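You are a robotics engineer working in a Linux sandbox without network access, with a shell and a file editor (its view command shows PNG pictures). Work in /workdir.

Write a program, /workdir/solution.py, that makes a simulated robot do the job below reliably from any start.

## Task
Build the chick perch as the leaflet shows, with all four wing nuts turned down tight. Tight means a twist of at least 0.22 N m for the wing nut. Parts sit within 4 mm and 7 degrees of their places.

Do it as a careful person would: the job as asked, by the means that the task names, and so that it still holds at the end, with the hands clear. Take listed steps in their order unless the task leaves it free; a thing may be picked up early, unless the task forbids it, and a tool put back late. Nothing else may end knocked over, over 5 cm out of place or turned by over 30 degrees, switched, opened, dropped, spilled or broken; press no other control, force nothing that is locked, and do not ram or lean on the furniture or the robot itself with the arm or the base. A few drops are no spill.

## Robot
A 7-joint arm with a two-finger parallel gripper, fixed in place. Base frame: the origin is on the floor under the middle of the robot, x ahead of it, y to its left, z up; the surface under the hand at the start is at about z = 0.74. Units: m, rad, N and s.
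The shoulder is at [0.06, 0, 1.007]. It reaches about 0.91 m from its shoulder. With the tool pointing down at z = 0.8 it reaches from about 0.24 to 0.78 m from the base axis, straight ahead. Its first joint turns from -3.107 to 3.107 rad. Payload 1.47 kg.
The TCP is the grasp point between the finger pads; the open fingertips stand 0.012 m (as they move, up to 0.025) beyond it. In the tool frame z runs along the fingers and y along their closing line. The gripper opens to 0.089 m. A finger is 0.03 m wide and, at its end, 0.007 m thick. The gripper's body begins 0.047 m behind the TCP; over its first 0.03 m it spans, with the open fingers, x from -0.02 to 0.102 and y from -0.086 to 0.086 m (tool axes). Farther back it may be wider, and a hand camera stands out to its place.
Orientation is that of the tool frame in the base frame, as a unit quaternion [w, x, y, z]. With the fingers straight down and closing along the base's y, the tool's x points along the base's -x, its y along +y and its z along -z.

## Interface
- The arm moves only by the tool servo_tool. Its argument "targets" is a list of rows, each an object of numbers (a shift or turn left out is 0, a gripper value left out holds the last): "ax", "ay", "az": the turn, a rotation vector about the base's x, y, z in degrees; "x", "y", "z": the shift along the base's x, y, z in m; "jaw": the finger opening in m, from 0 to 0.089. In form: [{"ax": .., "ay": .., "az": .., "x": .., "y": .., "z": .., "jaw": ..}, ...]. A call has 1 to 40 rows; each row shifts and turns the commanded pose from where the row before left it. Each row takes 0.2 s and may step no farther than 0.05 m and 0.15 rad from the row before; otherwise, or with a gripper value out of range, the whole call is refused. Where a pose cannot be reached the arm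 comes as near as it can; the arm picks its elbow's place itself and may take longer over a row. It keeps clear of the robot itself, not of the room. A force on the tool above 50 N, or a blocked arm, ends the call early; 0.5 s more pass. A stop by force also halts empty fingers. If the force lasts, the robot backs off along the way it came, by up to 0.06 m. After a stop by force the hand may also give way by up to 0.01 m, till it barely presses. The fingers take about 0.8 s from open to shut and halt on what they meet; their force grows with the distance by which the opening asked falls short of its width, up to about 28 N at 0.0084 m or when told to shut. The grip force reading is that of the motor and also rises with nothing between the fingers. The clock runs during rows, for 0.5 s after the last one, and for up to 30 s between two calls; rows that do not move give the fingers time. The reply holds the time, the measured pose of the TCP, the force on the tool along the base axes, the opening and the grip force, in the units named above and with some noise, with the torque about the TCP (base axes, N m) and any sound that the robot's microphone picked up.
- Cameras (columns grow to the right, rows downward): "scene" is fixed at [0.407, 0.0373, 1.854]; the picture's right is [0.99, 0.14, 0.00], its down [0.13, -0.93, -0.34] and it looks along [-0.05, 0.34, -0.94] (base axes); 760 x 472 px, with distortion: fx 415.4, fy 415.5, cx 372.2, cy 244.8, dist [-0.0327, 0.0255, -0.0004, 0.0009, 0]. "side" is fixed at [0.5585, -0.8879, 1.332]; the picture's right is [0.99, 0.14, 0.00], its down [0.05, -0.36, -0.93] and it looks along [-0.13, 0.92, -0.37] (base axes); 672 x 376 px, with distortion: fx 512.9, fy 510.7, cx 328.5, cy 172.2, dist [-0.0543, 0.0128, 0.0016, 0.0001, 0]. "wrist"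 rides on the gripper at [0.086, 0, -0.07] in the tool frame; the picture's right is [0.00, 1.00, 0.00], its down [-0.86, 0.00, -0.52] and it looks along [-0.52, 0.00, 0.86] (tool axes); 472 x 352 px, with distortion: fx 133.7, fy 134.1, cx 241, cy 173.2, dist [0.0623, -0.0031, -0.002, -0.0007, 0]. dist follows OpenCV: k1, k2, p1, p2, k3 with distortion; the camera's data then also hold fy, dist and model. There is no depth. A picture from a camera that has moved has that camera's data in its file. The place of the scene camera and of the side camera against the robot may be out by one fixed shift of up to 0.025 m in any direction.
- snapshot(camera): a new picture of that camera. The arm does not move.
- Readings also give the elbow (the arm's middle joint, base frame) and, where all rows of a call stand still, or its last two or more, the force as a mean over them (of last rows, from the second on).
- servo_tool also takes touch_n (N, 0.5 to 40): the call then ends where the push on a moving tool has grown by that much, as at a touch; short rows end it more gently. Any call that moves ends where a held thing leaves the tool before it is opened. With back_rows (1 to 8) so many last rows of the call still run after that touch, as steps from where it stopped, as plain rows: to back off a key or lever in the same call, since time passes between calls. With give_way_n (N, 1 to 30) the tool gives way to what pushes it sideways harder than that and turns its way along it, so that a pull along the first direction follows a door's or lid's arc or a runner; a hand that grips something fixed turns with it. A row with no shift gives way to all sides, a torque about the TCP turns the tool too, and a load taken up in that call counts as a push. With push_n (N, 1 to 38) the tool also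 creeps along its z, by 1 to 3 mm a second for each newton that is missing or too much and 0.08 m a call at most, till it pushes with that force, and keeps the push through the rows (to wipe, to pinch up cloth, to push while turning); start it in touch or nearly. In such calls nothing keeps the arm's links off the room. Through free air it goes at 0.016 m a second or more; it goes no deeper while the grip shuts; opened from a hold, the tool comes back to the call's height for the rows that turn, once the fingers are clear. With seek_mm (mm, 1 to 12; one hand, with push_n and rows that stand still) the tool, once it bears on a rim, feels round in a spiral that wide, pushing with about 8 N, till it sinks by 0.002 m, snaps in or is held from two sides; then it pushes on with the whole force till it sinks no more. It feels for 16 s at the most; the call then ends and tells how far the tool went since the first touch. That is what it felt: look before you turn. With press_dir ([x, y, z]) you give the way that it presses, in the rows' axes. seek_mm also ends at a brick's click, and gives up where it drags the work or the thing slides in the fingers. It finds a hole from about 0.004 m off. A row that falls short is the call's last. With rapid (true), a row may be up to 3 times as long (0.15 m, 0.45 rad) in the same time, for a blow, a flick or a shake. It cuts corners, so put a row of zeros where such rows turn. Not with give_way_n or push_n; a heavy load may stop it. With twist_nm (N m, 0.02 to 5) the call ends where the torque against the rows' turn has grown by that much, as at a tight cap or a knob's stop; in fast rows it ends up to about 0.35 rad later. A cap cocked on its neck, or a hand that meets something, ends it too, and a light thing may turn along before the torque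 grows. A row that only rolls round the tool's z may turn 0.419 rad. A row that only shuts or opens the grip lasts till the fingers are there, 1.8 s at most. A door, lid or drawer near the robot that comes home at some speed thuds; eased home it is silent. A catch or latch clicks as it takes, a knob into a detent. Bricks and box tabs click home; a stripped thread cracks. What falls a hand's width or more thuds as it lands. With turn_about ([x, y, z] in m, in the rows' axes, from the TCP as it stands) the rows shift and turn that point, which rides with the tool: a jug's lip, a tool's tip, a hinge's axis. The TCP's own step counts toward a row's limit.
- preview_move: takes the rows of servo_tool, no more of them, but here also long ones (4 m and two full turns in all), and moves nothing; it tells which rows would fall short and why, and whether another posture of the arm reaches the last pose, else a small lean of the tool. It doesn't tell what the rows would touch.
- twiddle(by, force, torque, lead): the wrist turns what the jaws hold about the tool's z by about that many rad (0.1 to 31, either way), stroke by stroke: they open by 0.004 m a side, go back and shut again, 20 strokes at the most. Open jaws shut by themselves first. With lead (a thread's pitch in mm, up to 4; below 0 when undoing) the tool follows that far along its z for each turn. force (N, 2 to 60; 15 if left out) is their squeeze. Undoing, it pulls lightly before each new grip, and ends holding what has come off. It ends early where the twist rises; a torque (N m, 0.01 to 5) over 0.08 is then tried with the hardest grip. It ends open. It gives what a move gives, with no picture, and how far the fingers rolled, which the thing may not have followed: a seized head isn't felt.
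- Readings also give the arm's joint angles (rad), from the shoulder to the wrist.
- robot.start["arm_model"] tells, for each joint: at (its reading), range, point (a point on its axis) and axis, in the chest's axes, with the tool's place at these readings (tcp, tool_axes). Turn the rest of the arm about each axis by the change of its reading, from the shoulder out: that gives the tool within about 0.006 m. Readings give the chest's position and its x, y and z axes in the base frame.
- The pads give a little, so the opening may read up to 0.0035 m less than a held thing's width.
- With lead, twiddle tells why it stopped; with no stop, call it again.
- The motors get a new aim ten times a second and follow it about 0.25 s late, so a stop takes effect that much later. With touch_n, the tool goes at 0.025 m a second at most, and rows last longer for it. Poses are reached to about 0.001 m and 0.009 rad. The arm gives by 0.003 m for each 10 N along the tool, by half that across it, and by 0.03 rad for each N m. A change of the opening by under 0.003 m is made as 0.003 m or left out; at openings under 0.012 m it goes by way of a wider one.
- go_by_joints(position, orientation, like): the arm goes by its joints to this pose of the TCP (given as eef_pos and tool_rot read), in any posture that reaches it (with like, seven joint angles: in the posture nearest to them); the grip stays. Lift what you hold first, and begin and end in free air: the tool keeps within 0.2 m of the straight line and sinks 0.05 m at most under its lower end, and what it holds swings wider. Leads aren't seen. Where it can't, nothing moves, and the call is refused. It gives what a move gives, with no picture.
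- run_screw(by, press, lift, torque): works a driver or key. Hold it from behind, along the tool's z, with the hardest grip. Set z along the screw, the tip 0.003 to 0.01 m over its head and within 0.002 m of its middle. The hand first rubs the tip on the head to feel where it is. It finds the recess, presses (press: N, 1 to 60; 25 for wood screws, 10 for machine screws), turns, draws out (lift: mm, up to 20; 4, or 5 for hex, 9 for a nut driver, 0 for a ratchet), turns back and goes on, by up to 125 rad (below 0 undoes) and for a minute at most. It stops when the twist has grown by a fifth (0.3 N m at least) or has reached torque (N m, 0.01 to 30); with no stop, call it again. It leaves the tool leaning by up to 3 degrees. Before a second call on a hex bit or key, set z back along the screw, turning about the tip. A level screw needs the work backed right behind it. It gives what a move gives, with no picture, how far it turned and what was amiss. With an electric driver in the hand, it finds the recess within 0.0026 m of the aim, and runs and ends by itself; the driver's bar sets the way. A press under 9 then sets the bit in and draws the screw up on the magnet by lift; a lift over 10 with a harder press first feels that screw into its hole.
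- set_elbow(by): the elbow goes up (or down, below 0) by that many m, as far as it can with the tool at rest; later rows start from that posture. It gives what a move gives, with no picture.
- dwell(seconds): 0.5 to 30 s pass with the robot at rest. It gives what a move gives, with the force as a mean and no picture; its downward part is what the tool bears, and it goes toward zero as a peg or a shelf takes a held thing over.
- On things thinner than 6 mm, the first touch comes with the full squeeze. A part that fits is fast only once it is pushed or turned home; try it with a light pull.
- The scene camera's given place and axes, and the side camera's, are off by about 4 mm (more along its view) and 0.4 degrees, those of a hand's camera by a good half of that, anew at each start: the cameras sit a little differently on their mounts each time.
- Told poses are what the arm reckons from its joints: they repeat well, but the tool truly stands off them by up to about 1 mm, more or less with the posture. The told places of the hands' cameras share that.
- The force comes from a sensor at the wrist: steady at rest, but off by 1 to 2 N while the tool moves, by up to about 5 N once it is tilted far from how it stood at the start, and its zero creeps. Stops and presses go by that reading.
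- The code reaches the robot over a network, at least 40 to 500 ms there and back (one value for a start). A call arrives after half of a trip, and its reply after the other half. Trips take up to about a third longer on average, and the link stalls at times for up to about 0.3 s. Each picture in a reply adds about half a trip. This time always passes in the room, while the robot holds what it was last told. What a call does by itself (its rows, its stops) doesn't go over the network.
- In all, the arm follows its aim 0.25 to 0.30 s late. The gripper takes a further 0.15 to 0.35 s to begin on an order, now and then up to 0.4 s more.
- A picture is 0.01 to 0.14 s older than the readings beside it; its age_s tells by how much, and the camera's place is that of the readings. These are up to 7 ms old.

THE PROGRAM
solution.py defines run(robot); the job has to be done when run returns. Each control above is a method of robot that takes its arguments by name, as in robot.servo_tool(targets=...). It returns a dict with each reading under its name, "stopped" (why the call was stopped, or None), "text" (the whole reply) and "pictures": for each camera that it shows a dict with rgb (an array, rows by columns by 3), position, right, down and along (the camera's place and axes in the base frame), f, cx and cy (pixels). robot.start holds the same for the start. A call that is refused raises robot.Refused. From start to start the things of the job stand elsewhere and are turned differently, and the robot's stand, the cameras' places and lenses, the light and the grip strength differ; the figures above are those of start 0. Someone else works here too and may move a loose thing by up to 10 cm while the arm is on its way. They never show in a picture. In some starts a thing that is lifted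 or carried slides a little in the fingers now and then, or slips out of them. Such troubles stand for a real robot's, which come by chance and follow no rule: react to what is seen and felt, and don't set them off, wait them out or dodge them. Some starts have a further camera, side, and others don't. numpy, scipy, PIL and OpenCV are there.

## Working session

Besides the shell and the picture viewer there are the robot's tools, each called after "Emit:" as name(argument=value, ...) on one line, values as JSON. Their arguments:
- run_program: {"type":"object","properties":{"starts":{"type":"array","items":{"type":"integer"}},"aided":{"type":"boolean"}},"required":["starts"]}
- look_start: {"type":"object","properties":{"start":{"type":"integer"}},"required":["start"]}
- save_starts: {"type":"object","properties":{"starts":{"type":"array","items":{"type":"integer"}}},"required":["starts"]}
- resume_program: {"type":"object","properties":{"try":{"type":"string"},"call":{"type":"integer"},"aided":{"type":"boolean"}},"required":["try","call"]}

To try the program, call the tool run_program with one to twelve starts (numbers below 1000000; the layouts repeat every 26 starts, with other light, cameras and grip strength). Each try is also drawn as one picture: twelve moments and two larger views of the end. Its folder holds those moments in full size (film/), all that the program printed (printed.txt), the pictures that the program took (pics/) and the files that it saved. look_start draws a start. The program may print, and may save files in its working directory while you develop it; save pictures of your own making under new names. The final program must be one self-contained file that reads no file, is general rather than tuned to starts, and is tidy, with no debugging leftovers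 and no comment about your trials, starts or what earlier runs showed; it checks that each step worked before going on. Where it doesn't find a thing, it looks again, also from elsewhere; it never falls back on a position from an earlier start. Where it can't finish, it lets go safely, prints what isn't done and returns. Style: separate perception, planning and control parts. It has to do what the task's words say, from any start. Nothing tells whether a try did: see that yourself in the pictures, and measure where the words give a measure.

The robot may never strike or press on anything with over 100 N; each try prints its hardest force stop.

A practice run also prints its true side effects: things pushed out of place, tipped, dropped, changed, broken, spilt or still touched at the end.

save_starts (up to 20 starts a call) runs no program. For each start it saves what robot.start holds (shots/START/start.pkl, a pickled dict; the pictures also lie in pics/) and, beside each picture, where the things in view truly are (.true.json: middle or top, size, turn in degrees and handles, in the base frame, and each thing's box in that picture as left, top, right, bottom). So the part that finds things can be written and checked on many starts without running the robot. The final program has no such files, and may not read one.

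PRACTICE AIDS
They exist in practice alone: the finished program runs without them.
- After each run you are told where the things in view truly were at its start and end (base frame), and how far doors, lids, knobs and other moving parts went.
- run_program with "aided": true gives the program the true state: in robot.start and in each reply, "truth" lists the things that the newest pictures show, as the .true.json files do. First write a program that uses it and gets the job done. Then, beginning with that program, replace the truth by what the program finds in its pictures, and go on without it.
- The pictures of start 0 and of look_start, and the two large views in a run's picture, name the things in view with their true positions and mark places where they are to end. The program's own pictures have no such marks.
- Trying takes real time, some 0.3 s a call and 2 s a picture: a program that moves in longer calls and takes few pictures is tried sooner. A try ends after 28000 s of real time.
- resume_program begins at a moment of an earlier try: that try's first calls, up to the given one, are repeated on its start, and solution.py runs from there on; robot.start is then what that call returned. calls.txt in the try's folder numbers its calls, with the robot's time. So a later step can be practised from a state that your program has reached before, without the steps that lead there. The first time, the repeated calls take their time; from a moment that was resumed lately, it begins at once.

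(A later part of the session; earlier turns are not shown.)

```bash
cd /workdir/dev; cat src/c_perception.py
```

```text
# ======================================================================================
# Perception
# ======================================================================================

Sighting = namedtuple("Sighting", "pose score")
LEAST_MATCH = 0.2                       # the share of its outline that a thing must show


def best_of(sightings):
    return max(sightings, key=lambda sighting: sighting.score)


def ramp(values, zero, one):
    return np.clip((values - zero) / (one - zero), 0, 1)


def sample(image, pixels, how=cv2.INTER_LINEAR):
    pixels = pixels.astype(np.float32)
    return cv2.remap(image, pixels[..., 0], pixels[..., 1], how, borderMode=cv2.BORDER_CONSTANT)


class View:
    """One picture of the hand's camera; mount corrects the camera's told place."""

    BODY_ROW = 268                      # below this row the gripper's body fills the picture

    def __init__(self, picture, tool, gap, mount):
        self.image = cv2.GaussianBlur(np.asarray(picture["rgb"], np.float32), (0, 0), 0.6)
        self.focal = np.array([picture["f"], picture["fy"]])
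        self.centre = np.array([picture["cx"], picture["cy"]])
        self.dist = np.array(picture["dist"], float)
        axes = np.stack([picture["right"], picture["down"], picture["along"]], 1)
        self.told = shift(*picture["position"])
        self.told[:3, :3] = Rotation.from_matrix(axes).as_matrix()
        self.camera = self.told @ mount
        self.tool, self.gap = tool, gap
        self.free = self.beside_hand(gap)
        self.colour, self.cues = self.read_colours()

    def project(self, points, camera=None):
        camera = self.camera if camera is None else camera
        local = (points - place_of(camera)) @ camera[:3, :3]
        x, y = (local[..., axis] / np.maximum(local[..., 2], 1e-3) for axis in (0, 1))
        k1, k2, p1, p2 = self.dist[:4]
        square = np.minimum(x * x + y * y, 6)
        gain = 1 + k1 * square + k2 * square ** 2
        return np.stack([x * gain + 2 * p1 * x * y + p2 * (square + 2 * x * x),
                         y * gain + 2 * p2 * x * y + p1 * (square + 2 * y * y)], -1) * self.focal + self.centre

    def rays(self):
        """The direction in which each pixel looks."""
        pixels = np.indices(self.free.shape)[::-1].reshape(2, -1).T
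        flat = cv2.undistortPoints(((pixels - self.centre) / self.focal)[:, None], np.eye(3), self.dist)[:, 0]
        rays = np.c_[flat, np.ones(len(flat))] @ self.camera[:3, :3].T
        return rays / norm(rays, axis=1, keepdims=True)

    def beside_hand(self, gap):
        """1 where the picture shows the room and 0 where it shows the hand."""
        hand = np.zeros(self.image.shape[:2], np.uint8)
        for solid in finger_solids(gap):
            corners = self.project(apply(self.tool, skin(solid, 0.02)))
            cv2.fillConvexPoly(hand, cv2.convexHull(np.round(corners).astype(np.int32)), 1)
        hand[self.BODY_ROW:], hand[:3], hand[:, :3], hand[:, -3:] = 1, 1, 1, 1
        return 1 - cv2.dilate(hand, np.ones((5, 5), np.uint8))

    def beside(self, things):
        """1 where the picture shows neither the hand nor any of the things."""
        free = self.free.copy()
        for thing in things:
            for points in thing.shape.skins:
                local = apply(inv(self.camera) @ thing.pose, points)
                local = local[norm(local[:, :2], axis=1) < 2.4 * local[:, 2]]
                if len(local):
                    corners = np.round(self.project(apply(self.camera, local))).astype(np.int32)
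                    cv2.fillConvexPoly(free, cv2.convexHull(corners), 0)
        return free

    def read_colours(self):
        """Each pixel's redness, blueness and lightness against the cloth, and how much it looks like each material."""
        log = np.log(self.image + 4)
        colour = np.dstack([log[..., 0] - log[..., 1], log[..., 2] - log[..., 1], log[..., 1]])
        green = (colour[..., 0] < -0.12) & (colour[..., 1] < -0.08) & (self.image[..., 1] > 20) & (self.free > 0)
        cloth = np.median(colour[green if green.any() else self.free > 0], 0)
        red, blue, light = np.moveaxis(colour - cloth, 2, 0)
        warm = red + 0.75 * (cloth[0] + 0.35)           # the same for a paler or a deeper green
        ruddy = warm - 0.3 * light
        cues = {"cloth": ramp(red, 0.3, 0.12) * ramp(blue, 0.5, 0.35),
                "paper": ramp(light, 0.1, 0.4) * ramp(red, 0.1, 0.25) * ramp(blue - warm, -0.35, -0.15),
                "pale": ramp(red, 0.2, 0.35) * ramp(ruddy, 0.7, 0.5) * ramp(light, -0.2, 0.3),
                "stain": ramp(ruddy, 0.5, 0.75) * ramp(warm, 0.4, 0.55),
                "red": ramp(ruddy, 0.9, 1.3),
                "yellow": ramp(blue, -0.45, -0.8) * ramp(light, -0.1, 0.3) * ramp(red, 0.2, 0.35),
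                "shine": ramp(red + light, 0.0, 1.2) * ramp(warm - 0.5 * blue, 0.5, 0.3)}
        return colour - cloth, {name: np.round(255 * cue).astype(np.uint8) for name, cue in cues.items()}

    def find_edges(self, points, tangents, reach):
        """For points on a model's edges: the picture's edge within reach pixels, its normal and its contrast."""
        pixels = self.project(points)
        along = self.project(points + 1e-4 * tangents) - pixels
        along /= norm(along, axis=1, keepdims=True) + 1e-12
        across = along[:, ::-1] * [-1, 1]
        offsets = np.arange(-reach - 1.5, reach + 1.51, 0.5)
        lines = pixels[:, None] + offsets[:, None] * across[:, None]
        profile = sum(sample(self.image, lines + side * along[:, None], cv2.INTER_CUBIC) for side in (-0.7, 0.7)) / 2
        change = profile[:, 2:] - profile[:, :-2]
        slope, offsets = norm(change, axis=2), offsets[1:-1]
        peaks = (slope[:, 1:-1] >= slope[:, :-2]) & (slope[:, 1:-1] >= slope[:, 2:])
        best = np.argmax(peaks * slope[:, 1:-1] * np.exp(-0.5 * (offsets[1:-1] / reach) ** 2), 1) + 1
        rows = np.arange(len(points))
        before, top, after = (slope[rows, best + step] for step in (-1, 0, 1))
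        found = offsets[best] + np.clip(0.25 * (after - before) / np.maximum(2 * top - before - after, 1e-6), -1, 1)
        found += 0.15 * np.sign(change[rows, best].sum(1))          # blur spreads the brighter side
        contrast = top * peaks[rows, best - 1] / (norm(profile[rows, best + 1], axis=1) + 60)
        return pixels + found[:, None] * across, across, contrast


def from_above(views, cue, height, xs, ys, things=(), slant=1.8):
    """A cue mapped onto a level plane, and where it was seen: the hand and the things given hide it.

    Each spot is taken from the views that look most steeply down on it.
    """
    total, weights = np.zeros((2, len(ys), len(xs)), np.float32)
    for view in views:
        eye = place_of(view.camera) - height * UP
        columns, rows = (np.flatnonzero(abs(axis - at) < slant * eye[2]) for axis, at in ((xs, eye[0]), (ys, eye[1])))
        if len(columns) and len(rows):
            x, y = np.meshgrid(xs[columns], ys[rows])
            pixels = view.project(np.dstack([x, y, 0 * x + height]))
            square = (x - eye[0]) ** 2 + (y - eye[1]) ** 2 + eye[2] ** 2
            weight = sample(view.beside(things), pixels, cv2.INTER_NEAREST) * (eye[2] ** 2 / square) ** 6 / square
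            total[np.ix_(rows, columns)] += weight * sample(view.cues[cue], pixels) / 255
            weights[np.ix_(rows, columns)] += weight
    return total / np.maximum(weights, 1e-9), np.float32(weights > 0)


def spot(shape, views, middle, span, things=(), foot=TABLE, cell=0.002, most=1):
    """The places within span of middle that look most like a standing shape, the likeliest first."""
    margin = int((shape.radius + 0.018) / cell)
    steps = np.arange(-int(span / cell) - margin, int(span / cell) + margin + 1) * cell
    xs, ys = middle[0] + steps, middle[1] + steps
    maps = {patch[:2]: from_above(views, patch.cue.split()[-1], foot + patch.height, xs, ys, things) for patch in shape.patches}
    x, y = np.meshgrid(*[np.arange(-margin, margin + 1) * cell] * 2)
    best, yaws = np.zeros((2, len(steps) - 2 * margin, len(steps) - 2 * margin))
    for yaw in np.arange(0, max(shape.period, 1e-6), np.clip(2.5 * cell / shape.radius, 2 * DEG, 12 * DEG)):
        along, across = x * np.cos(yaw) + y * np.sin(yaw), y * np.cos(yaw) - x * np.sin(yaw)
        score = 1
        for patch in shape.patches:
            region = patch.region(along, across).astype(np.float32)
            cue, seen = (cv2.matchTemplate(layer, region / region.sum(), cv2.TM_CCORR) for layer in maps[patch[:2]])
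            share = cue / np.maximum(seen, 0.6)
            score = score * (1 - share - 0.3 * ramp(seen, 0.5, 0) if patch.cue.startswith("no ") else share).clip(0)
        yaws[score > best] = yaw
        best = np.maximum(best, score)
    sightings = []
    smooth = cv2.GaussianBlur(best, (0, 0), 1.5)
    rows, columns = np.nonzero(smooth == ndimage.maximum_filter(smooth, int(0.015 / cell) | 1))
    for index in np.argsort(-smooth[rows, columns])[:most]:
        row, column = rows[index], columns[index]
        pose = standing(xs[column + margin], ys[row + margin], yaws[row, column], foot)
        sightings.append(Sighting(pose, best[max(row - 1, 0):row + 2, max(column - 1, 0):column + 2].max()))
    return sightings


def cast(solid, start, way):
    """How many times way rays go from start till they enter a solid (infinite if never), and across which axis."""
    way = np.where(abs(way) < 1e-9, 1e-9, way)
    near, far = (solid.middle - solid.half - start) / way, (solid.middle + solid.half - start) / way
    enter, leave = np.minimum(near, far), np.maximum(near, far)
    if solid.round:
        offset, square = (start - solid.middle)[..., :2], (way[:, :2] ** 2).sum(1)
        closest = -(offset * way[:, :2]).sum(1) / square
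        miss = ((offset + closest[:, None] * way[:, :2]) ** 2).sum(1)
        half = np.sqrt(np.maximum(solid.half[0] ** 2 - miss, 0) / square)
        enter[:, :2], leave[:, :2] = (closest - half)[:, None], (closest + half)[:, None]
    entry = enter.max(1).clip(0)
    return np.where(entry < leave.min(1), entry, np.inf), enter.argmax(1)


def hidden(points, eye, things):
    """Which of the points cannot be seen from eye for the things in between."""
    covered = np.zeros(len(points), bool)
    for shape, pose in things:
        start = apply(inv(pose), points)
        for solid in shape.solids:
            covered |= cast(solid, start, apply(inv(pose), eye) - start)[0] < 1
    return covered


def match_edges(shape, pose, view, others, reach):
    """The shape's edge points that show in a view, with the picture's edges next to them."""
    eye = place_of(view.camera)
    outline = shape.outline(apply(inv(pose), eye))
    points = apply(pose, outline[:, :3])
    tangents, outward = outline[:, 3:6] @ pose[:3, :3].T, outline[:, 6:] @ pose[:3, :3].T
    seen = (sample(view.free, view.project(points)[None], cv2.INTER_NEAREST)[0] > 0) & (points[:, 2] > TABLE + 0.005)
    seen &= ((points - eye) @ view.camera[:3, 2] > 0.03) & (norm((points - eye)[:, :2], axis=1) < 0.26)
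    seen[seen] = ~hidden((points + 0.001 * outward)[seen], eye, [(shape, pose), *others])
    return (points[seen], *view.find_edges(points[seen], tangents[seen], reach)) if seen.any() else None


def bare_share(thing, view, things):
    """How much of a thing's place shows the bare cloth in a view, and how much of the place is in sight."""
    eye, points = place_of(view.camera), apply(thing.pose, thing.shape.core)
    pixels = view.project(points)[None]
    seen = (sample(view.free, pixels, cv2.INTER_NEAREST)[0] > 0) & ((points - eye) @ view.camera[:3, 2] > 0.03)
    seen &= ~hidden(points, eye, nearby(thing.shape, thing.pose, things))
    return (sample(view.cues["cloth"], pixels)[0] * seen).sum() / 255 / max(seen.sum(), 1), seen.mean()


def shows(thing, view, things):
    """Whether a view bears out that a thing is at its pose: it covers the cloth there, and has edges."""
    bare, seen = bare_share(thing, view, things)
    edges = fit(thing.shape, thing.pose, [view], things, [0.0005] * 6, (2,)).score
    return seen < 0.2 or (bare < 0.2 or thing.shape is NUT) and edges > LEAST_MATCH


def nearby(shape, pose, things):
    return [(thing.shape, thing.pose) for thing in things
            if norm((thing.place - place_of(pose))[:2]) < thing.shape.radius + shape.radius + 0.1]


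def fit(shape, pose, views, things, spread, reaches=(4, 3, 2, 1.5), pivot=None, calibrate=False):
    """Moves a pose until the shape's edges lie on the pictures' edges.

    spread is how far the pose may be out, as three shifts and three turns about pivot (by default its own frame).
    Gives a Sighting, whose score is the share of the outline that was matched.
    With calibrate, the camera's mount is fitted too and the views are corrected.
    """
    pivot = pose if pivot is None else pivot
    others = nearby(shape, pose, things)
    spread = np.array([*spread, *([0.004] * 3 + [0.01] * 3 if calibrate else [])]) + 1e-7
    values, score = np.zeros(len(spread)), 0.0

    def motion(trial):
        return pivot @ nudge(trial[:6]) @ inv(pivot)

    def misses(trial, view, points, edges, normals):
        camera = view.told @ nudge(trial[6:]) if calibrate else view.camera
        return ((view.project(apply(motion(trial), points), camera) - edges) * normals).sum(1)

    for reach in reaches:
        rows = []
        for view in views:
            match = match_edges(shape, motion(values) @ pose, view, others, reach)
            if match:
                seen = (view, apply(inv(motion(values)), match[0]), match[1], match[2])
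                miss = misses(values, *seen)
                slopes = [(misses(values + step, *seen) - miss) / 1e-6 for step in 1e-6 * np.eye(len(values))]
                rows.append(np.stack([miss, match[3], *slopes], 1))
        if not rows:
            return Sighting(pose, 0.0)
        rows = np.vstack(rows)
        miss, strength, slopes = rows[:, 0], np.clip(rows[:, 1] / 0.12, 0, 1) ** 2, rows[:, 2:]
        step = np.zeros(len(values))
        for _ in range(6):
            weights = strength / (1 + ((miss + slopes @ step) / (0.35 * reach)) ** 2) ** 2
            step = -np.linalg.solve(slopes.T @ (slopes * weights[:, None]) + np.diag(spread ** -2),
                                    slopes.T @ (weights * miss) + values / spread ** 2)
        values += step
        score = np.mean(strength * (abs(miss + slopes @ step) < 0.7))
        if calibrate:
            for view in views:
                view.camera = view.told @ nudge(values[6:])
    return Sighting(motion(values) @ pose, score)




def colour_change(colours, reference):
    return ramp(norm((colours - reference) * [1, 0.7, 0.45], axis=-1), 0.08, 0.25)


def slid(pose, views, span=0.02, cell=0.0002):
    """A rail's pose, moved along itself to where its holes show best; its long edges tell nothing of that."""
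    steps, window = (np.arange(-round(size / cell), round(size / cell) + 1) * cell for size in (span + 0.01, 0.01))
    odd = np.zeros(len(steps))
    for view, hole in product(views, (-HOLE_Y, HOLE_Y)):
        x, y = np.meshgrid(hole + steps, [0, -0.0015, 0.0015, -0.008, 0.008, -0.011, 0.011])
        pixels = view.project(apply(pose, np.dstack([x, y, 0 * x + RAIL_Z])))
        colours, seen = sample(view.colour, pixels), sample(view.free, pixels, cv2.INTER_NEAREST).min(0)
        detail = norm(np.gradient(pixels[0], axis=0), axis=1) / cell / 1000
        odd += seen * detail.clip(0, 2) * colour_change(colours[:3], colours[3:].mean(0)).mean(0)
    scores = np.convolve(odd, np.clip((RAIL_HOLE - abs(window)) / 0.001, -1, 1), "valid") * cell
    alongs = np.linspace(-span, span, len(scores))
    return pose @ shift(alongs[np.argmax(scores - 0.03 * abs(alongs))])


PLAIN = (BASE, HOLDER, PALE_RAIL, STAINED_RAIL)         # things with large faces of one colour
UNSURE = 0.35                                           # how odd a spot counts that cannot be judged
# The cue that a shape shows above some height, and the share of it that stands out; a nut mirrors what it stands on.
MARKS = {PEG: ("stain", PEG_HEAD, 1), NUT: ("shine", 0, 0.6), CUP: ("red", STUB, 1), STAINED_RAIL: ("stain", 0, 1),
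         MIRROR: ("yellow", 0.086, 1), SPACER: ("pale", 0, 1), PALE_RAIL: ("pale", 0, 1)}


class Clues:
    """What a view shows that the known things do not account for."""

    def __init__(self, view, things, within_table):
        self.view = view
        depth, faces = self.foresee(things, within_table)
        odd = 1 - view.cues["cloth"] / 255
        for face in np.unique(faces[faces > 1]):
            colours = view.colour[faces == face]
            odd[faces == face] = np.maximum(colour_change(colours, np.median(colours, 0)), UNSURE)
        known = (ndimage.minimum_filter(faces, 3) == ndimage.maximum_filter(faces, 3)) & (faces > 0)
        across, down = (cv2.Sobel(np.log(view.image + 25), cv2.CV_32F, *order, scale=1 / 8) for order in ((1, 0), (0, 1)))
        slopes = np.dstack([(across ** 2 - down ** 2).sum(2), 2 * (across * down).sum(2)])      # at twice their angle
        size = norm(slopes, axis=2, keepdims=True) + 1e-9
        slopes = cv2.GaussianBlur(slopes / size * ramp(np.sqrt(size), 0.02, 0.16), (0, 0), 0.7)
        self.layers = np.dstack([depth, np.where(known, odd, UNSURE), slopes]).astype(np.float32)

    def foresee(self, things, within_table):
        """For each pixel how far off the known things are, and the number of the plain face it shows (cloth: 1)."""
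        eye, rays = place_of(self.view.camera), self.view.rays()
        depth = (TABLE - eye[2]) / np.minimum(rays[:, 2], -0.01)
        faces = np.where(within_table(eye + depth[:, None] * rays) > 0, 1, 0)
        for index, thing in enumerate(things):
            into, size = inv(thing.pose), np.hypot(thing.shape.radius, thing.shape.height / 2)
            near = np.flatnonzero(norm(np.cross(rays, thing.middle - eye), axis=1) < size)
            for solid in thing.shape.solids:
                entry, axis = cast(solid, apply(into, eye), rays[near] @ into[:3, :3].T)
                first = entry < depth[near]
                depth[near[first]] = entry[first]
                faces[near[first]] = (2 + 3 * index + axis[first]) * (thing.shape in PLAIN)
        return (layer.reshape(self.view.free.shape) * self.view.free for layer in (depth, faces))

    def at(self, points):
        """For rows of points: their pixels, whether they are in sight, how odd they look and the slopes there."""
        pixels = self.view.project(points)
        layers = sample(self.layers, pixels)
        seen = norm(points - place_of(self.view.camera), axis=-1) < np.minimum(layers[..., 0] + 0.004, 0.38)
        return pixels, seen, layers[..., 1], layers[..., 2:]


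def evenly(rows, count):
    return rows[np.linspace(0, len(rows) - 1, count).astype(int)]


@lru_cache(maxsize=None)
def aspects(shape, count=400):
    """Directions all round a shape, and for each the points and tangents of the edges that show from there."""
    heights, angles = np.linspace(-1, 1, count + 2)[1:-1], np.pi * (3 - 5 ** 0.5) * np.arange(count)
    directions = np.c_[np.sqrt(1 - heights ** 2)[:, None] * np.c_[np.cos(angles), np.sin(angles)], heights]
    table = []
    for eye in shape.middle + directions * (0.14 + shape.radius):
        edges = shape.outline(eye)
        edges = edges[~hidden(edges[:, :3] + 0.001 * edges[:, 6:], eye, [(shape, np.eye(4))])]
        table.append(evenly(edges, 56)[:, :6] - np.r_[shape.middle, 0, 0, 0])
    return directions, np.array(table, np.float32)


def likeness(shape, turns, middles, clues, edges=True):
    """How well the clues bear out each of many poses, given as rotation matrices and the places of the middle."""
    cue, lowest, cover = MARKS[shape]
    back = turns.transpose(0, 2, 1)
    core, marks = (evenly(points - shape.middle, count) @ back + middles[:, None]
                   for points, count in ((shape.core, 29), (shape.skin[shape.skin[:, 2] > lowest], 13)))
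    directions, table = aspects(shape)
    sums, counts = np.zeros((2, 3, len(turns)))
    for clue in clues:
        pixels, seen, _, _ = clue.at(marks)
        tests = [clue.at(core)[1:3], (seen, sample(clue.view.cues[cue], pixels) / 255)]
        if edges:
            towards = ((place_of(clue.view.camera) - middles)[:, None] @ turns)[:, 0]
            outline = table[np.argmax(towards @ directions.T, 1)]
            points = outline[..., :3] @ back + middles[:, None]
            pixels, seen, _, slopes = clue.at(points)
            x, y = np.moveaxis(clue.view.project(points + 0.001 * outline[..., 3:] @ back) - pixels, -1, 0)
            tests.append((seen, (slopes[..., 0] * (y * y - x * x) - slopes[..., 1] * 2 * x * y) / (x * x + y * y + 1e-9)))
        for index, (seen, values) in enumerate(tests):
            sums[index] += (seen * values).mean(1)
            counts[index] += seen.mean(1)
    odd, colour, edge = sums / (counts + 0.5)
    return ramp(odd, 0, cover) ** 2 * ramp(colour, -0.04, 0.2) * (edge + 0.1)


def guesses(shape, clues, relief, middle, span, count, random):
    """Random poses where the clues look odd: turns, middles, and whether each may lie askew."""
    steps = np.arange(-span, span, 0.003)
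    spots = np.dstack([*np.meshgrid(middle[0] + steps, middle[1] + steps), np.zeros([len(steps)] * 2)])
    spots[..., 2] = relief.lack(spots) + 0.006
    pixels, seen, odd, _ = map(np.array, zip(*(clue.at(spots) for clue in clues)))
    colour = np.array([sample(clue.view.cues[MARKS[shape][0]], at) for clue, at in zip(clues, pixels)]) / 255
    odd, colour = (cv2.GaussianBlur((seen * layer).sum(0) / (seen.sum(0) + 0.5), (0, 0), blur)
                   for layer, blur in ((odd, 0.8), (colour, 4)))
    odds = (odd ** 4 * ramp(colour, 0, 0.05)).ravel() + 1e-12
    middles = spots.reshape(-1, 3)[random.choice(len(odds), count, p=odds / odds.sum())]
    askew = random.random(count) < 0.4
    leans = np.where(askew & (random.random(count) < 0.5), np.arccos(random.uniform(-1, 1, count)),
                     random.choice(shape.leans, count))
    yaws, spins = random.uniform(0, 2 * np.pi, (2, count))
    spins *= (askew | (shape.period == 0)) & (shape.radius < 0.1)
    return Rotation.from_euler("ZXZ", np.c_[yaws, leans, spins]).as_matrix(), middles, askew


def search(shape, clues, things, middle, span, count=12000):
    """The pose near middle, lying any way, that the clues bear out best: random guesses, bettered step by step."""
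    random = np.random.default_rng(len(things))
    relief = Relief([thing for thing in things if thing.loose or thing.shape is not STAINED_RAIL])
    skin = shape.skin[::len(shape.skin) // 120 + 1] - shape.middle
    levers = np.array([norm(np.delete(skin, axis, 1), axis=1).max() for axis in range(3)])

    def rated(turns, middles, askew, edges=True):
        """Lays the poses onto what is under them, and scores them."""
        middles[:, 2] += relief.lack(skin @ turns.transpose(0, 2, 1) * [0.85, 0.85, 1] + middles[:, None]).max(1)
        return likeness(shape, turns, middles, clues, edges) * np.where(askew, 0.88, 1)

    turns, middles, askew = guesses(shape, clues, relief, middle, span, count, random)
    keep = np.argsort(-rated(turns, middles, askew, edges=False))[:count // 3]
    turns, middles, askew = turns[keep], middles[keep], askew[keep]
    scores = rated(turns, middles, askew)
    for pace, alive in zip(np.geomspace(0.006, 0.0007, 80), np.geomspace(count / 12, 40, 80).astype(int)):
        keep = np.argsort(-scores)[:alive]
        turns, middles, askew, scores = turns[keep], middles[keep], askew[keep], scores[keep]
        noise = random.normal(0, pace, (alive, 7)) * random.random((alive, 7))
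        own = Rotation.from_rotvec(noise[:, :3] / levers * np.c_[askew, askew, askew | (shape.period == 0)])
        new_turns = Rotation.from_rotvec(noise[:, 3:4] / levers.max() * UP).as_matrix() @ turns @ own.as_matrix()
        new_middles = middles + np.c_[noise[:, 4:6], np.zeros(alive)] + turns[..., 0] * noise[:, 6:] * levers[1] / 0.04
        new_scores = rated(new_turns, new_middles, askew)
        better = new_scores > scores
        turns[better], middles[better], scores[better] = new_turns[better], new_middles[better], new_scores[better]
    best = np.argmax(scores)
    pose = shift(*middles[best])
    pose[:3, :3] = turns[best]
    return Sighting(pose @ shift(*-shape.middle), scores[best])
```

```bash
cd /workdir/dev; cat src/d_scene.py
```

```text
LEAST_SCORE = {BASE: 0.55, LEAFLET: 0.3, PALE_RAIL: 0.6, STAINED_RAIL: 0.4, SPACER: 0.45, PEG: 0.35, NUT: 0.12,
               CUP: 0.4, MIRROR: 0.5}
KIT = {PALE_RAIL: 1, STAINED_RAIL: 2, MIRROR: 1, CUP: 1, SPACER: 6, PEG: 2, NUT: 4}


def cell_for(shape):
    """A map's cell that suits the size of a shape's features."""
    return {BASE: 0.005, LEAFLET: 0.007, PALE_RAIL: 0.003, STAINED_RAIL: 0.003, NUT: 0.0015}.get(shape, 0.002)


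def feet_of(shape):
    """The heights at which a loose part may stand: on the table and, for some, in the holder."""
    return (TABLE, TABLE + SOCKET_Z) if shape in (CUP, MIRROR) else (TABLE,)


def is_upright(shape, pose):
    return lean_of(pose) * max(shape.radius, shape.height) < 0.002


def plainest(shape, pose):
    """Of the poses in which a thing looks the same, the one that is simplest to plan with."""
    pose = pose @ shift(*shape.middle)
    (x, y, z), away = place_of(pose), away_at(place_of(pose))
    if shape in (SPACER, *RAILS) and pose[:3, 2] @ (UP - 0.2 * away) < 0:
        pose = pose @ turn(x=np.pi)
    if is_upright(shape, pose):
        pose = standing(x, y, yaw_of(pose), z)
    elif shape.period == 0:
        level = np.cross(UP, pose[:3, 2] - 0.001 * away)
        pose = standing(x, y, np.arctan2(level[1], level[0]), z) @ turn(x=lean_of(pose))
    return pose @ shift(*-shape.middle)


def refitted(shape, pose, views, things, spread, **options):
    """A fit, after which a rail that lies flat is put right along itself."""
    pose, score = fit(shape, pose, views, things, spread, **options)
    return Sighting(slid(pose, views) if shape in RAILS and lean_of(pose) < 0.5 else pose, score)


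def refined(shape, pose, views, things):
    """A sighting of a thing at rest, fitted to the views from a first guess."""
    twist = min(0.15, 0.004 / shape.radius)
    if is_upright(shape, pose):
        return refitted(shape, pose, views, things, (0.004, 0.004, 0.0005, 0, 0, twist * (shape.period > 0)))
    return refitted(shape, pose, views, things, (0.003, 0.003, 0.0007, 0.03, 0.03, twist),
                    pivot=shift(*apply(pose, shape.middle)))


def refined_in_hand(shape, pose, view, things):
    """The pose of a held thing, which may have slid in the pads or, if it is long, swung in them."""
    pads = view.tool @ shift(z=fingertip(view.gap) - 0.008)
    pads[:3, 2] = way_out(view.tool)
    pads[:3, 0] = np.cross(pads[:3, 1], pads[:3, 2])
    spread = {**dict.fromkeys(RAILS, (0.001, 0.0004, 0.003, 0.005, 0.03, 0.005)),
              PEG: (0.0005, 0.0002, 0.003, 0.04, 0.04, 0),
              MIRROR: (0.0005, 0.0002, 0.003, 0, 0.03, 0)}.get(shape, (0.0005, 0.0002, 0.003, 0, 0, 0))
    return refitted(shape, pose, [view], things, spread, reaches=(5, 3, 2, 1.5), pivot=pads).pose


class Scene:
    """What is known of the table and the things on it."""

    def __init__(self):
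        self.things = [Thing(ROBOT_FOOT, standing(*SHOULDER[:2]))]
        self.table = None
        self.base = None

    @classmethod
    def from_overview(cls, views):
        """The table, the base and the leaflet, as far as views from high above show them."""
        scene = cls()
        scene.trace_table(views)
        for shape in (BASE, LEAFLET):
            for pose, _ in scene.sightings(shape, views, scene.middle, 0.7, scene.things):
                scene.add(shape, pose)
        scene.base = next((thing for thing in scene.things if thing.shape is BASE), None)
        if scene.base:
            scene.fit_base(scene.base.pose, views)
        return scene

    @property
    def complete(self):
        return {BASE, LEAFLET} <= {thing.shape for thing in self.things}

    @property
    def built(self):
        return [thing for thing in self.things if thing.shape in KIT and not thing.loose]

    def add(self, shape, pose, loose=False):
        self.things.append(Thing(shape, pose, loose))
        return self.things[-1]

    def without(self, *left_out):
        return [thing for thing in self.things if thing not in left_out]

    def known(self, *left_out):
        return [thing for thing in self.without(*left_out) if not thing.lost]

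    def loose(self, shape):
        return [thing for thing in self.things if thing.loose and thing.shape is shape]

    def within_table(self, points):
        """How far points lie inside the table's outline."""
        frame, half = self.table
        return (half - abs(apply(inv(frame), points)[..., :2])).min(-1)

    @property
    def middle(self):
        return place_of(self.table[0])

    def trace_table(self, views):
        """The table is the least rectangle round the largest stretch of cloth, taken across what lies on it."""
        steps = np.arange(-1.1, 1.1, 0.008)
        cloth = ndimage.binary_opening(from_above(views, "cloth", TABLE, steps, steps)[0] > 0.5, iterations=2)
        labels, _ = ndimage.label(ndimage.binary_dilation(cloth, iterations=8))
        rows, columns = np.nonzero(cloth & (labels == np.argmax(np.bincount(labels.ravel(), cloth.ravel()))))
        points = np.stack([steps[columns], steps[rows]], 1)
        boxes = {yaw: np.percentile(points @ turn(z=yaw)[:2, :2], [0.4, 99.6], axis=0) for yaw in np.arange(90) * DEG}
        yaw = min(boxes, key=lambda yaw: np.ptp(boxes[yaw], axis=0).prod())
        self.table = turn(z=yaw) @ standing(*boxes[yaw].mean(0)), np.ptp(boxes[yaw], axis=0) / 2

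    def move_base(self, pose):
        """Puts the base, with all that is built onto it, at a new pose."""
        motion = pose @ inv(self.base.pose)
        for thing in [self.base, *self.built]:
            thing.pose = motion @ thing.pose

    def fit_base(self, guess, views):
        pose, score = fit(BASE, guess, views, [], (0.01, 0.01, 0, 0, 0, 0.05), (5, 4, 3, 2))
        if score > LEAST_MATCH:
            self.move_base(pose)

    def find_base(self, views):
        """Finds the base anew after it has been moved."""
        self.fit_base(spot(BASE, views, self.base.place, 0.15, cell=cell_for(BASE))[0].pose, views)

    def sightings(self, shape, views, middle, span, apart_from, foot=TABLE, most=1):
        """Poses of an upright shape that none of the given things accounts for, the likeliest first."""
        found, taken = [], list(apart_from)
        rough = (LEAFLET, ROBOT_FOOT) if shape is NUT else (LEAFLET, ROBOT_FOOT, HOLDER)
        covers = [thing for thing in taken if thing.shape not in rough]
        for pose, score in spot(shape, views, middle, span, covers, foot, cell_for(shape), most=60):
            core = apply(pose, [0, 0, 0.8 * shape.height])
            on_table = self.within_table(apply(pose, shape.core)).min() > -0.03
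            if score > LEAST_SCORE[shape] and on_table and distances(core[None], taken)[0] > 0.002:
                pose, match = refined(shape, pose, views, apart_from) if shape in KIT else (pose, 1)
                if match > LEAST_MATCH:
                    found.append(Sighting(pose, score * match))
                    taken.append(Thing(shape, pose))
            if len(found) > most + 2:
                break
        return sorted(found, key=lambda sighting: -sighting.score)[:most]

    def take_stock(self, views):
        """Finds the parts of the kit; those that do not show count as lost."""
        for shape, count in KIT.items():
            middle, span = self.middle, 0.7
            if shape is CUP and self.loose(MIRROR):
                middle, span = self.loose(MIRROR)[0].place, 0.1
            for pose, _ in self.sightings(shape, views, middle, span, self.things, feet_of(shape)[-1], count):
                self.add(shape, pose, loose=True)
            if shape is CUP and self.loose(CUP) and self.loose(MIRROR):
                self.add_holder(self.loose(CUP)[0], self.loose(MIRROR)[0], views)
        for shape, count in KIT.items():
            for _ in range(count - len(self.loose(shape))):
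                self.add(shape, standing(*self.middle[:2], z=TABLE - shape.height), loose=True).lose()

    def check(self, thing, view):
        """Brings a loose thing's pose up to date from a close view; if it is not there, it is lost."""
        shape, others = thing.shape, self.known(thing)
        found = is_upright(shape, thing.pose) and self.sightings(shape, [view], thing.place, 0.02, others, thing.place[2])
        if found:
            twist = yaw_of(found[0].pose) - yaw_of(thing.pose)
            twist = (twist + shape.period / 2) % shape.period - shape.period / 2 if shape.period else 0.0
            thing.pose = shift(*place_of(found[0].pose) - thing.place) @ thing.pose @ turn(z=twist)
        elif thing.astray:
            thing.pose = refined(shape, thing.pose, [view], others).pose
        if not (found or thing.astray and shows(thing, view, others)):
            thing.lose()

    def gone_from(self, view):
        """The loose things near the camera at whose places a view shows nothing but the cloth."""
        gone = []
        for thing in self.known():
            if thing.loose and norm((thing.place - place_of(view.camera))[:2]) < 0.16:
                bare, seen = bare_share(thing, view, self.known(thing))
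                if seen > 0.5 and bare > (0.92 if thing.shape is NUT else 0.7):
                    gone.append(thing)
        return gone

    def search(self, thing, views, point, span=0.22):
        """The best sighting of a lost thing near a point, however it may lie."""
        shape, others = thing.shape, self.known(thing)
        clues = [Clues(view, others, self.within_table) for view in views]
        found = [search(shape, clues, others, point, span)]
        for foot in feet_of(shape):
            for pose, _ in self.sightings(shape, views, point, span, others, foot):
                score = likeness(shape, pose[None, :3, :3], apply(pose, shape.middle)[None], clues)[0]
                found.append(Sighting(pose, 1.2 * score))
        pose, score = best_of(found)
        return Sighting(plainest(shape, refined(shape, plainest(shape, pose), views, others).pose), score)

    def add_holder(self, cup, mirror, views):
        """The holder lies under the cup and the mirror, and keeps both square to itself."""
        way = cup.place - mirror.place
        guess = standing(*cup.place[:2], np.arctan2(-way[0], way[1]))
        holder = self.add(HOLDER, fit(HOLDER, guess, views, self.things, (0.001, 0.001, 0, 0, 0, 0.03)).pose)
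        for thing in (cup, mirror):
            thing.pose = standing(*thing.place[:2], yaw_of(holder.pose), thing.place[2])

    def built_at(self, shape, x, y):
        """The part of a kind that is built in at a place on the base, or None."""
        place = apply(self.base.pose, [x, y, 0])
        return next((thing for thing in self.built if thing.shape is shape and norm((thing.place - place)[:2]) < 0.02), None)

    def over_seat(self, thing, seat, height, views):
        """The best sighting of a part at its seat, or up to some height over it."""
        twists = range(0, 180, 15) if thing.shape is NUT else (0,)
        return best_of(fit(thing.shape, shift(z=rise) @ pose, views, self.known(thing), (0.0015, 0.0015, 0.002, 0, 0, 0.05))
                       for rise, pose in product(np.arange(0, height + 0.003, 0.005), spun(seat, twists)))
```

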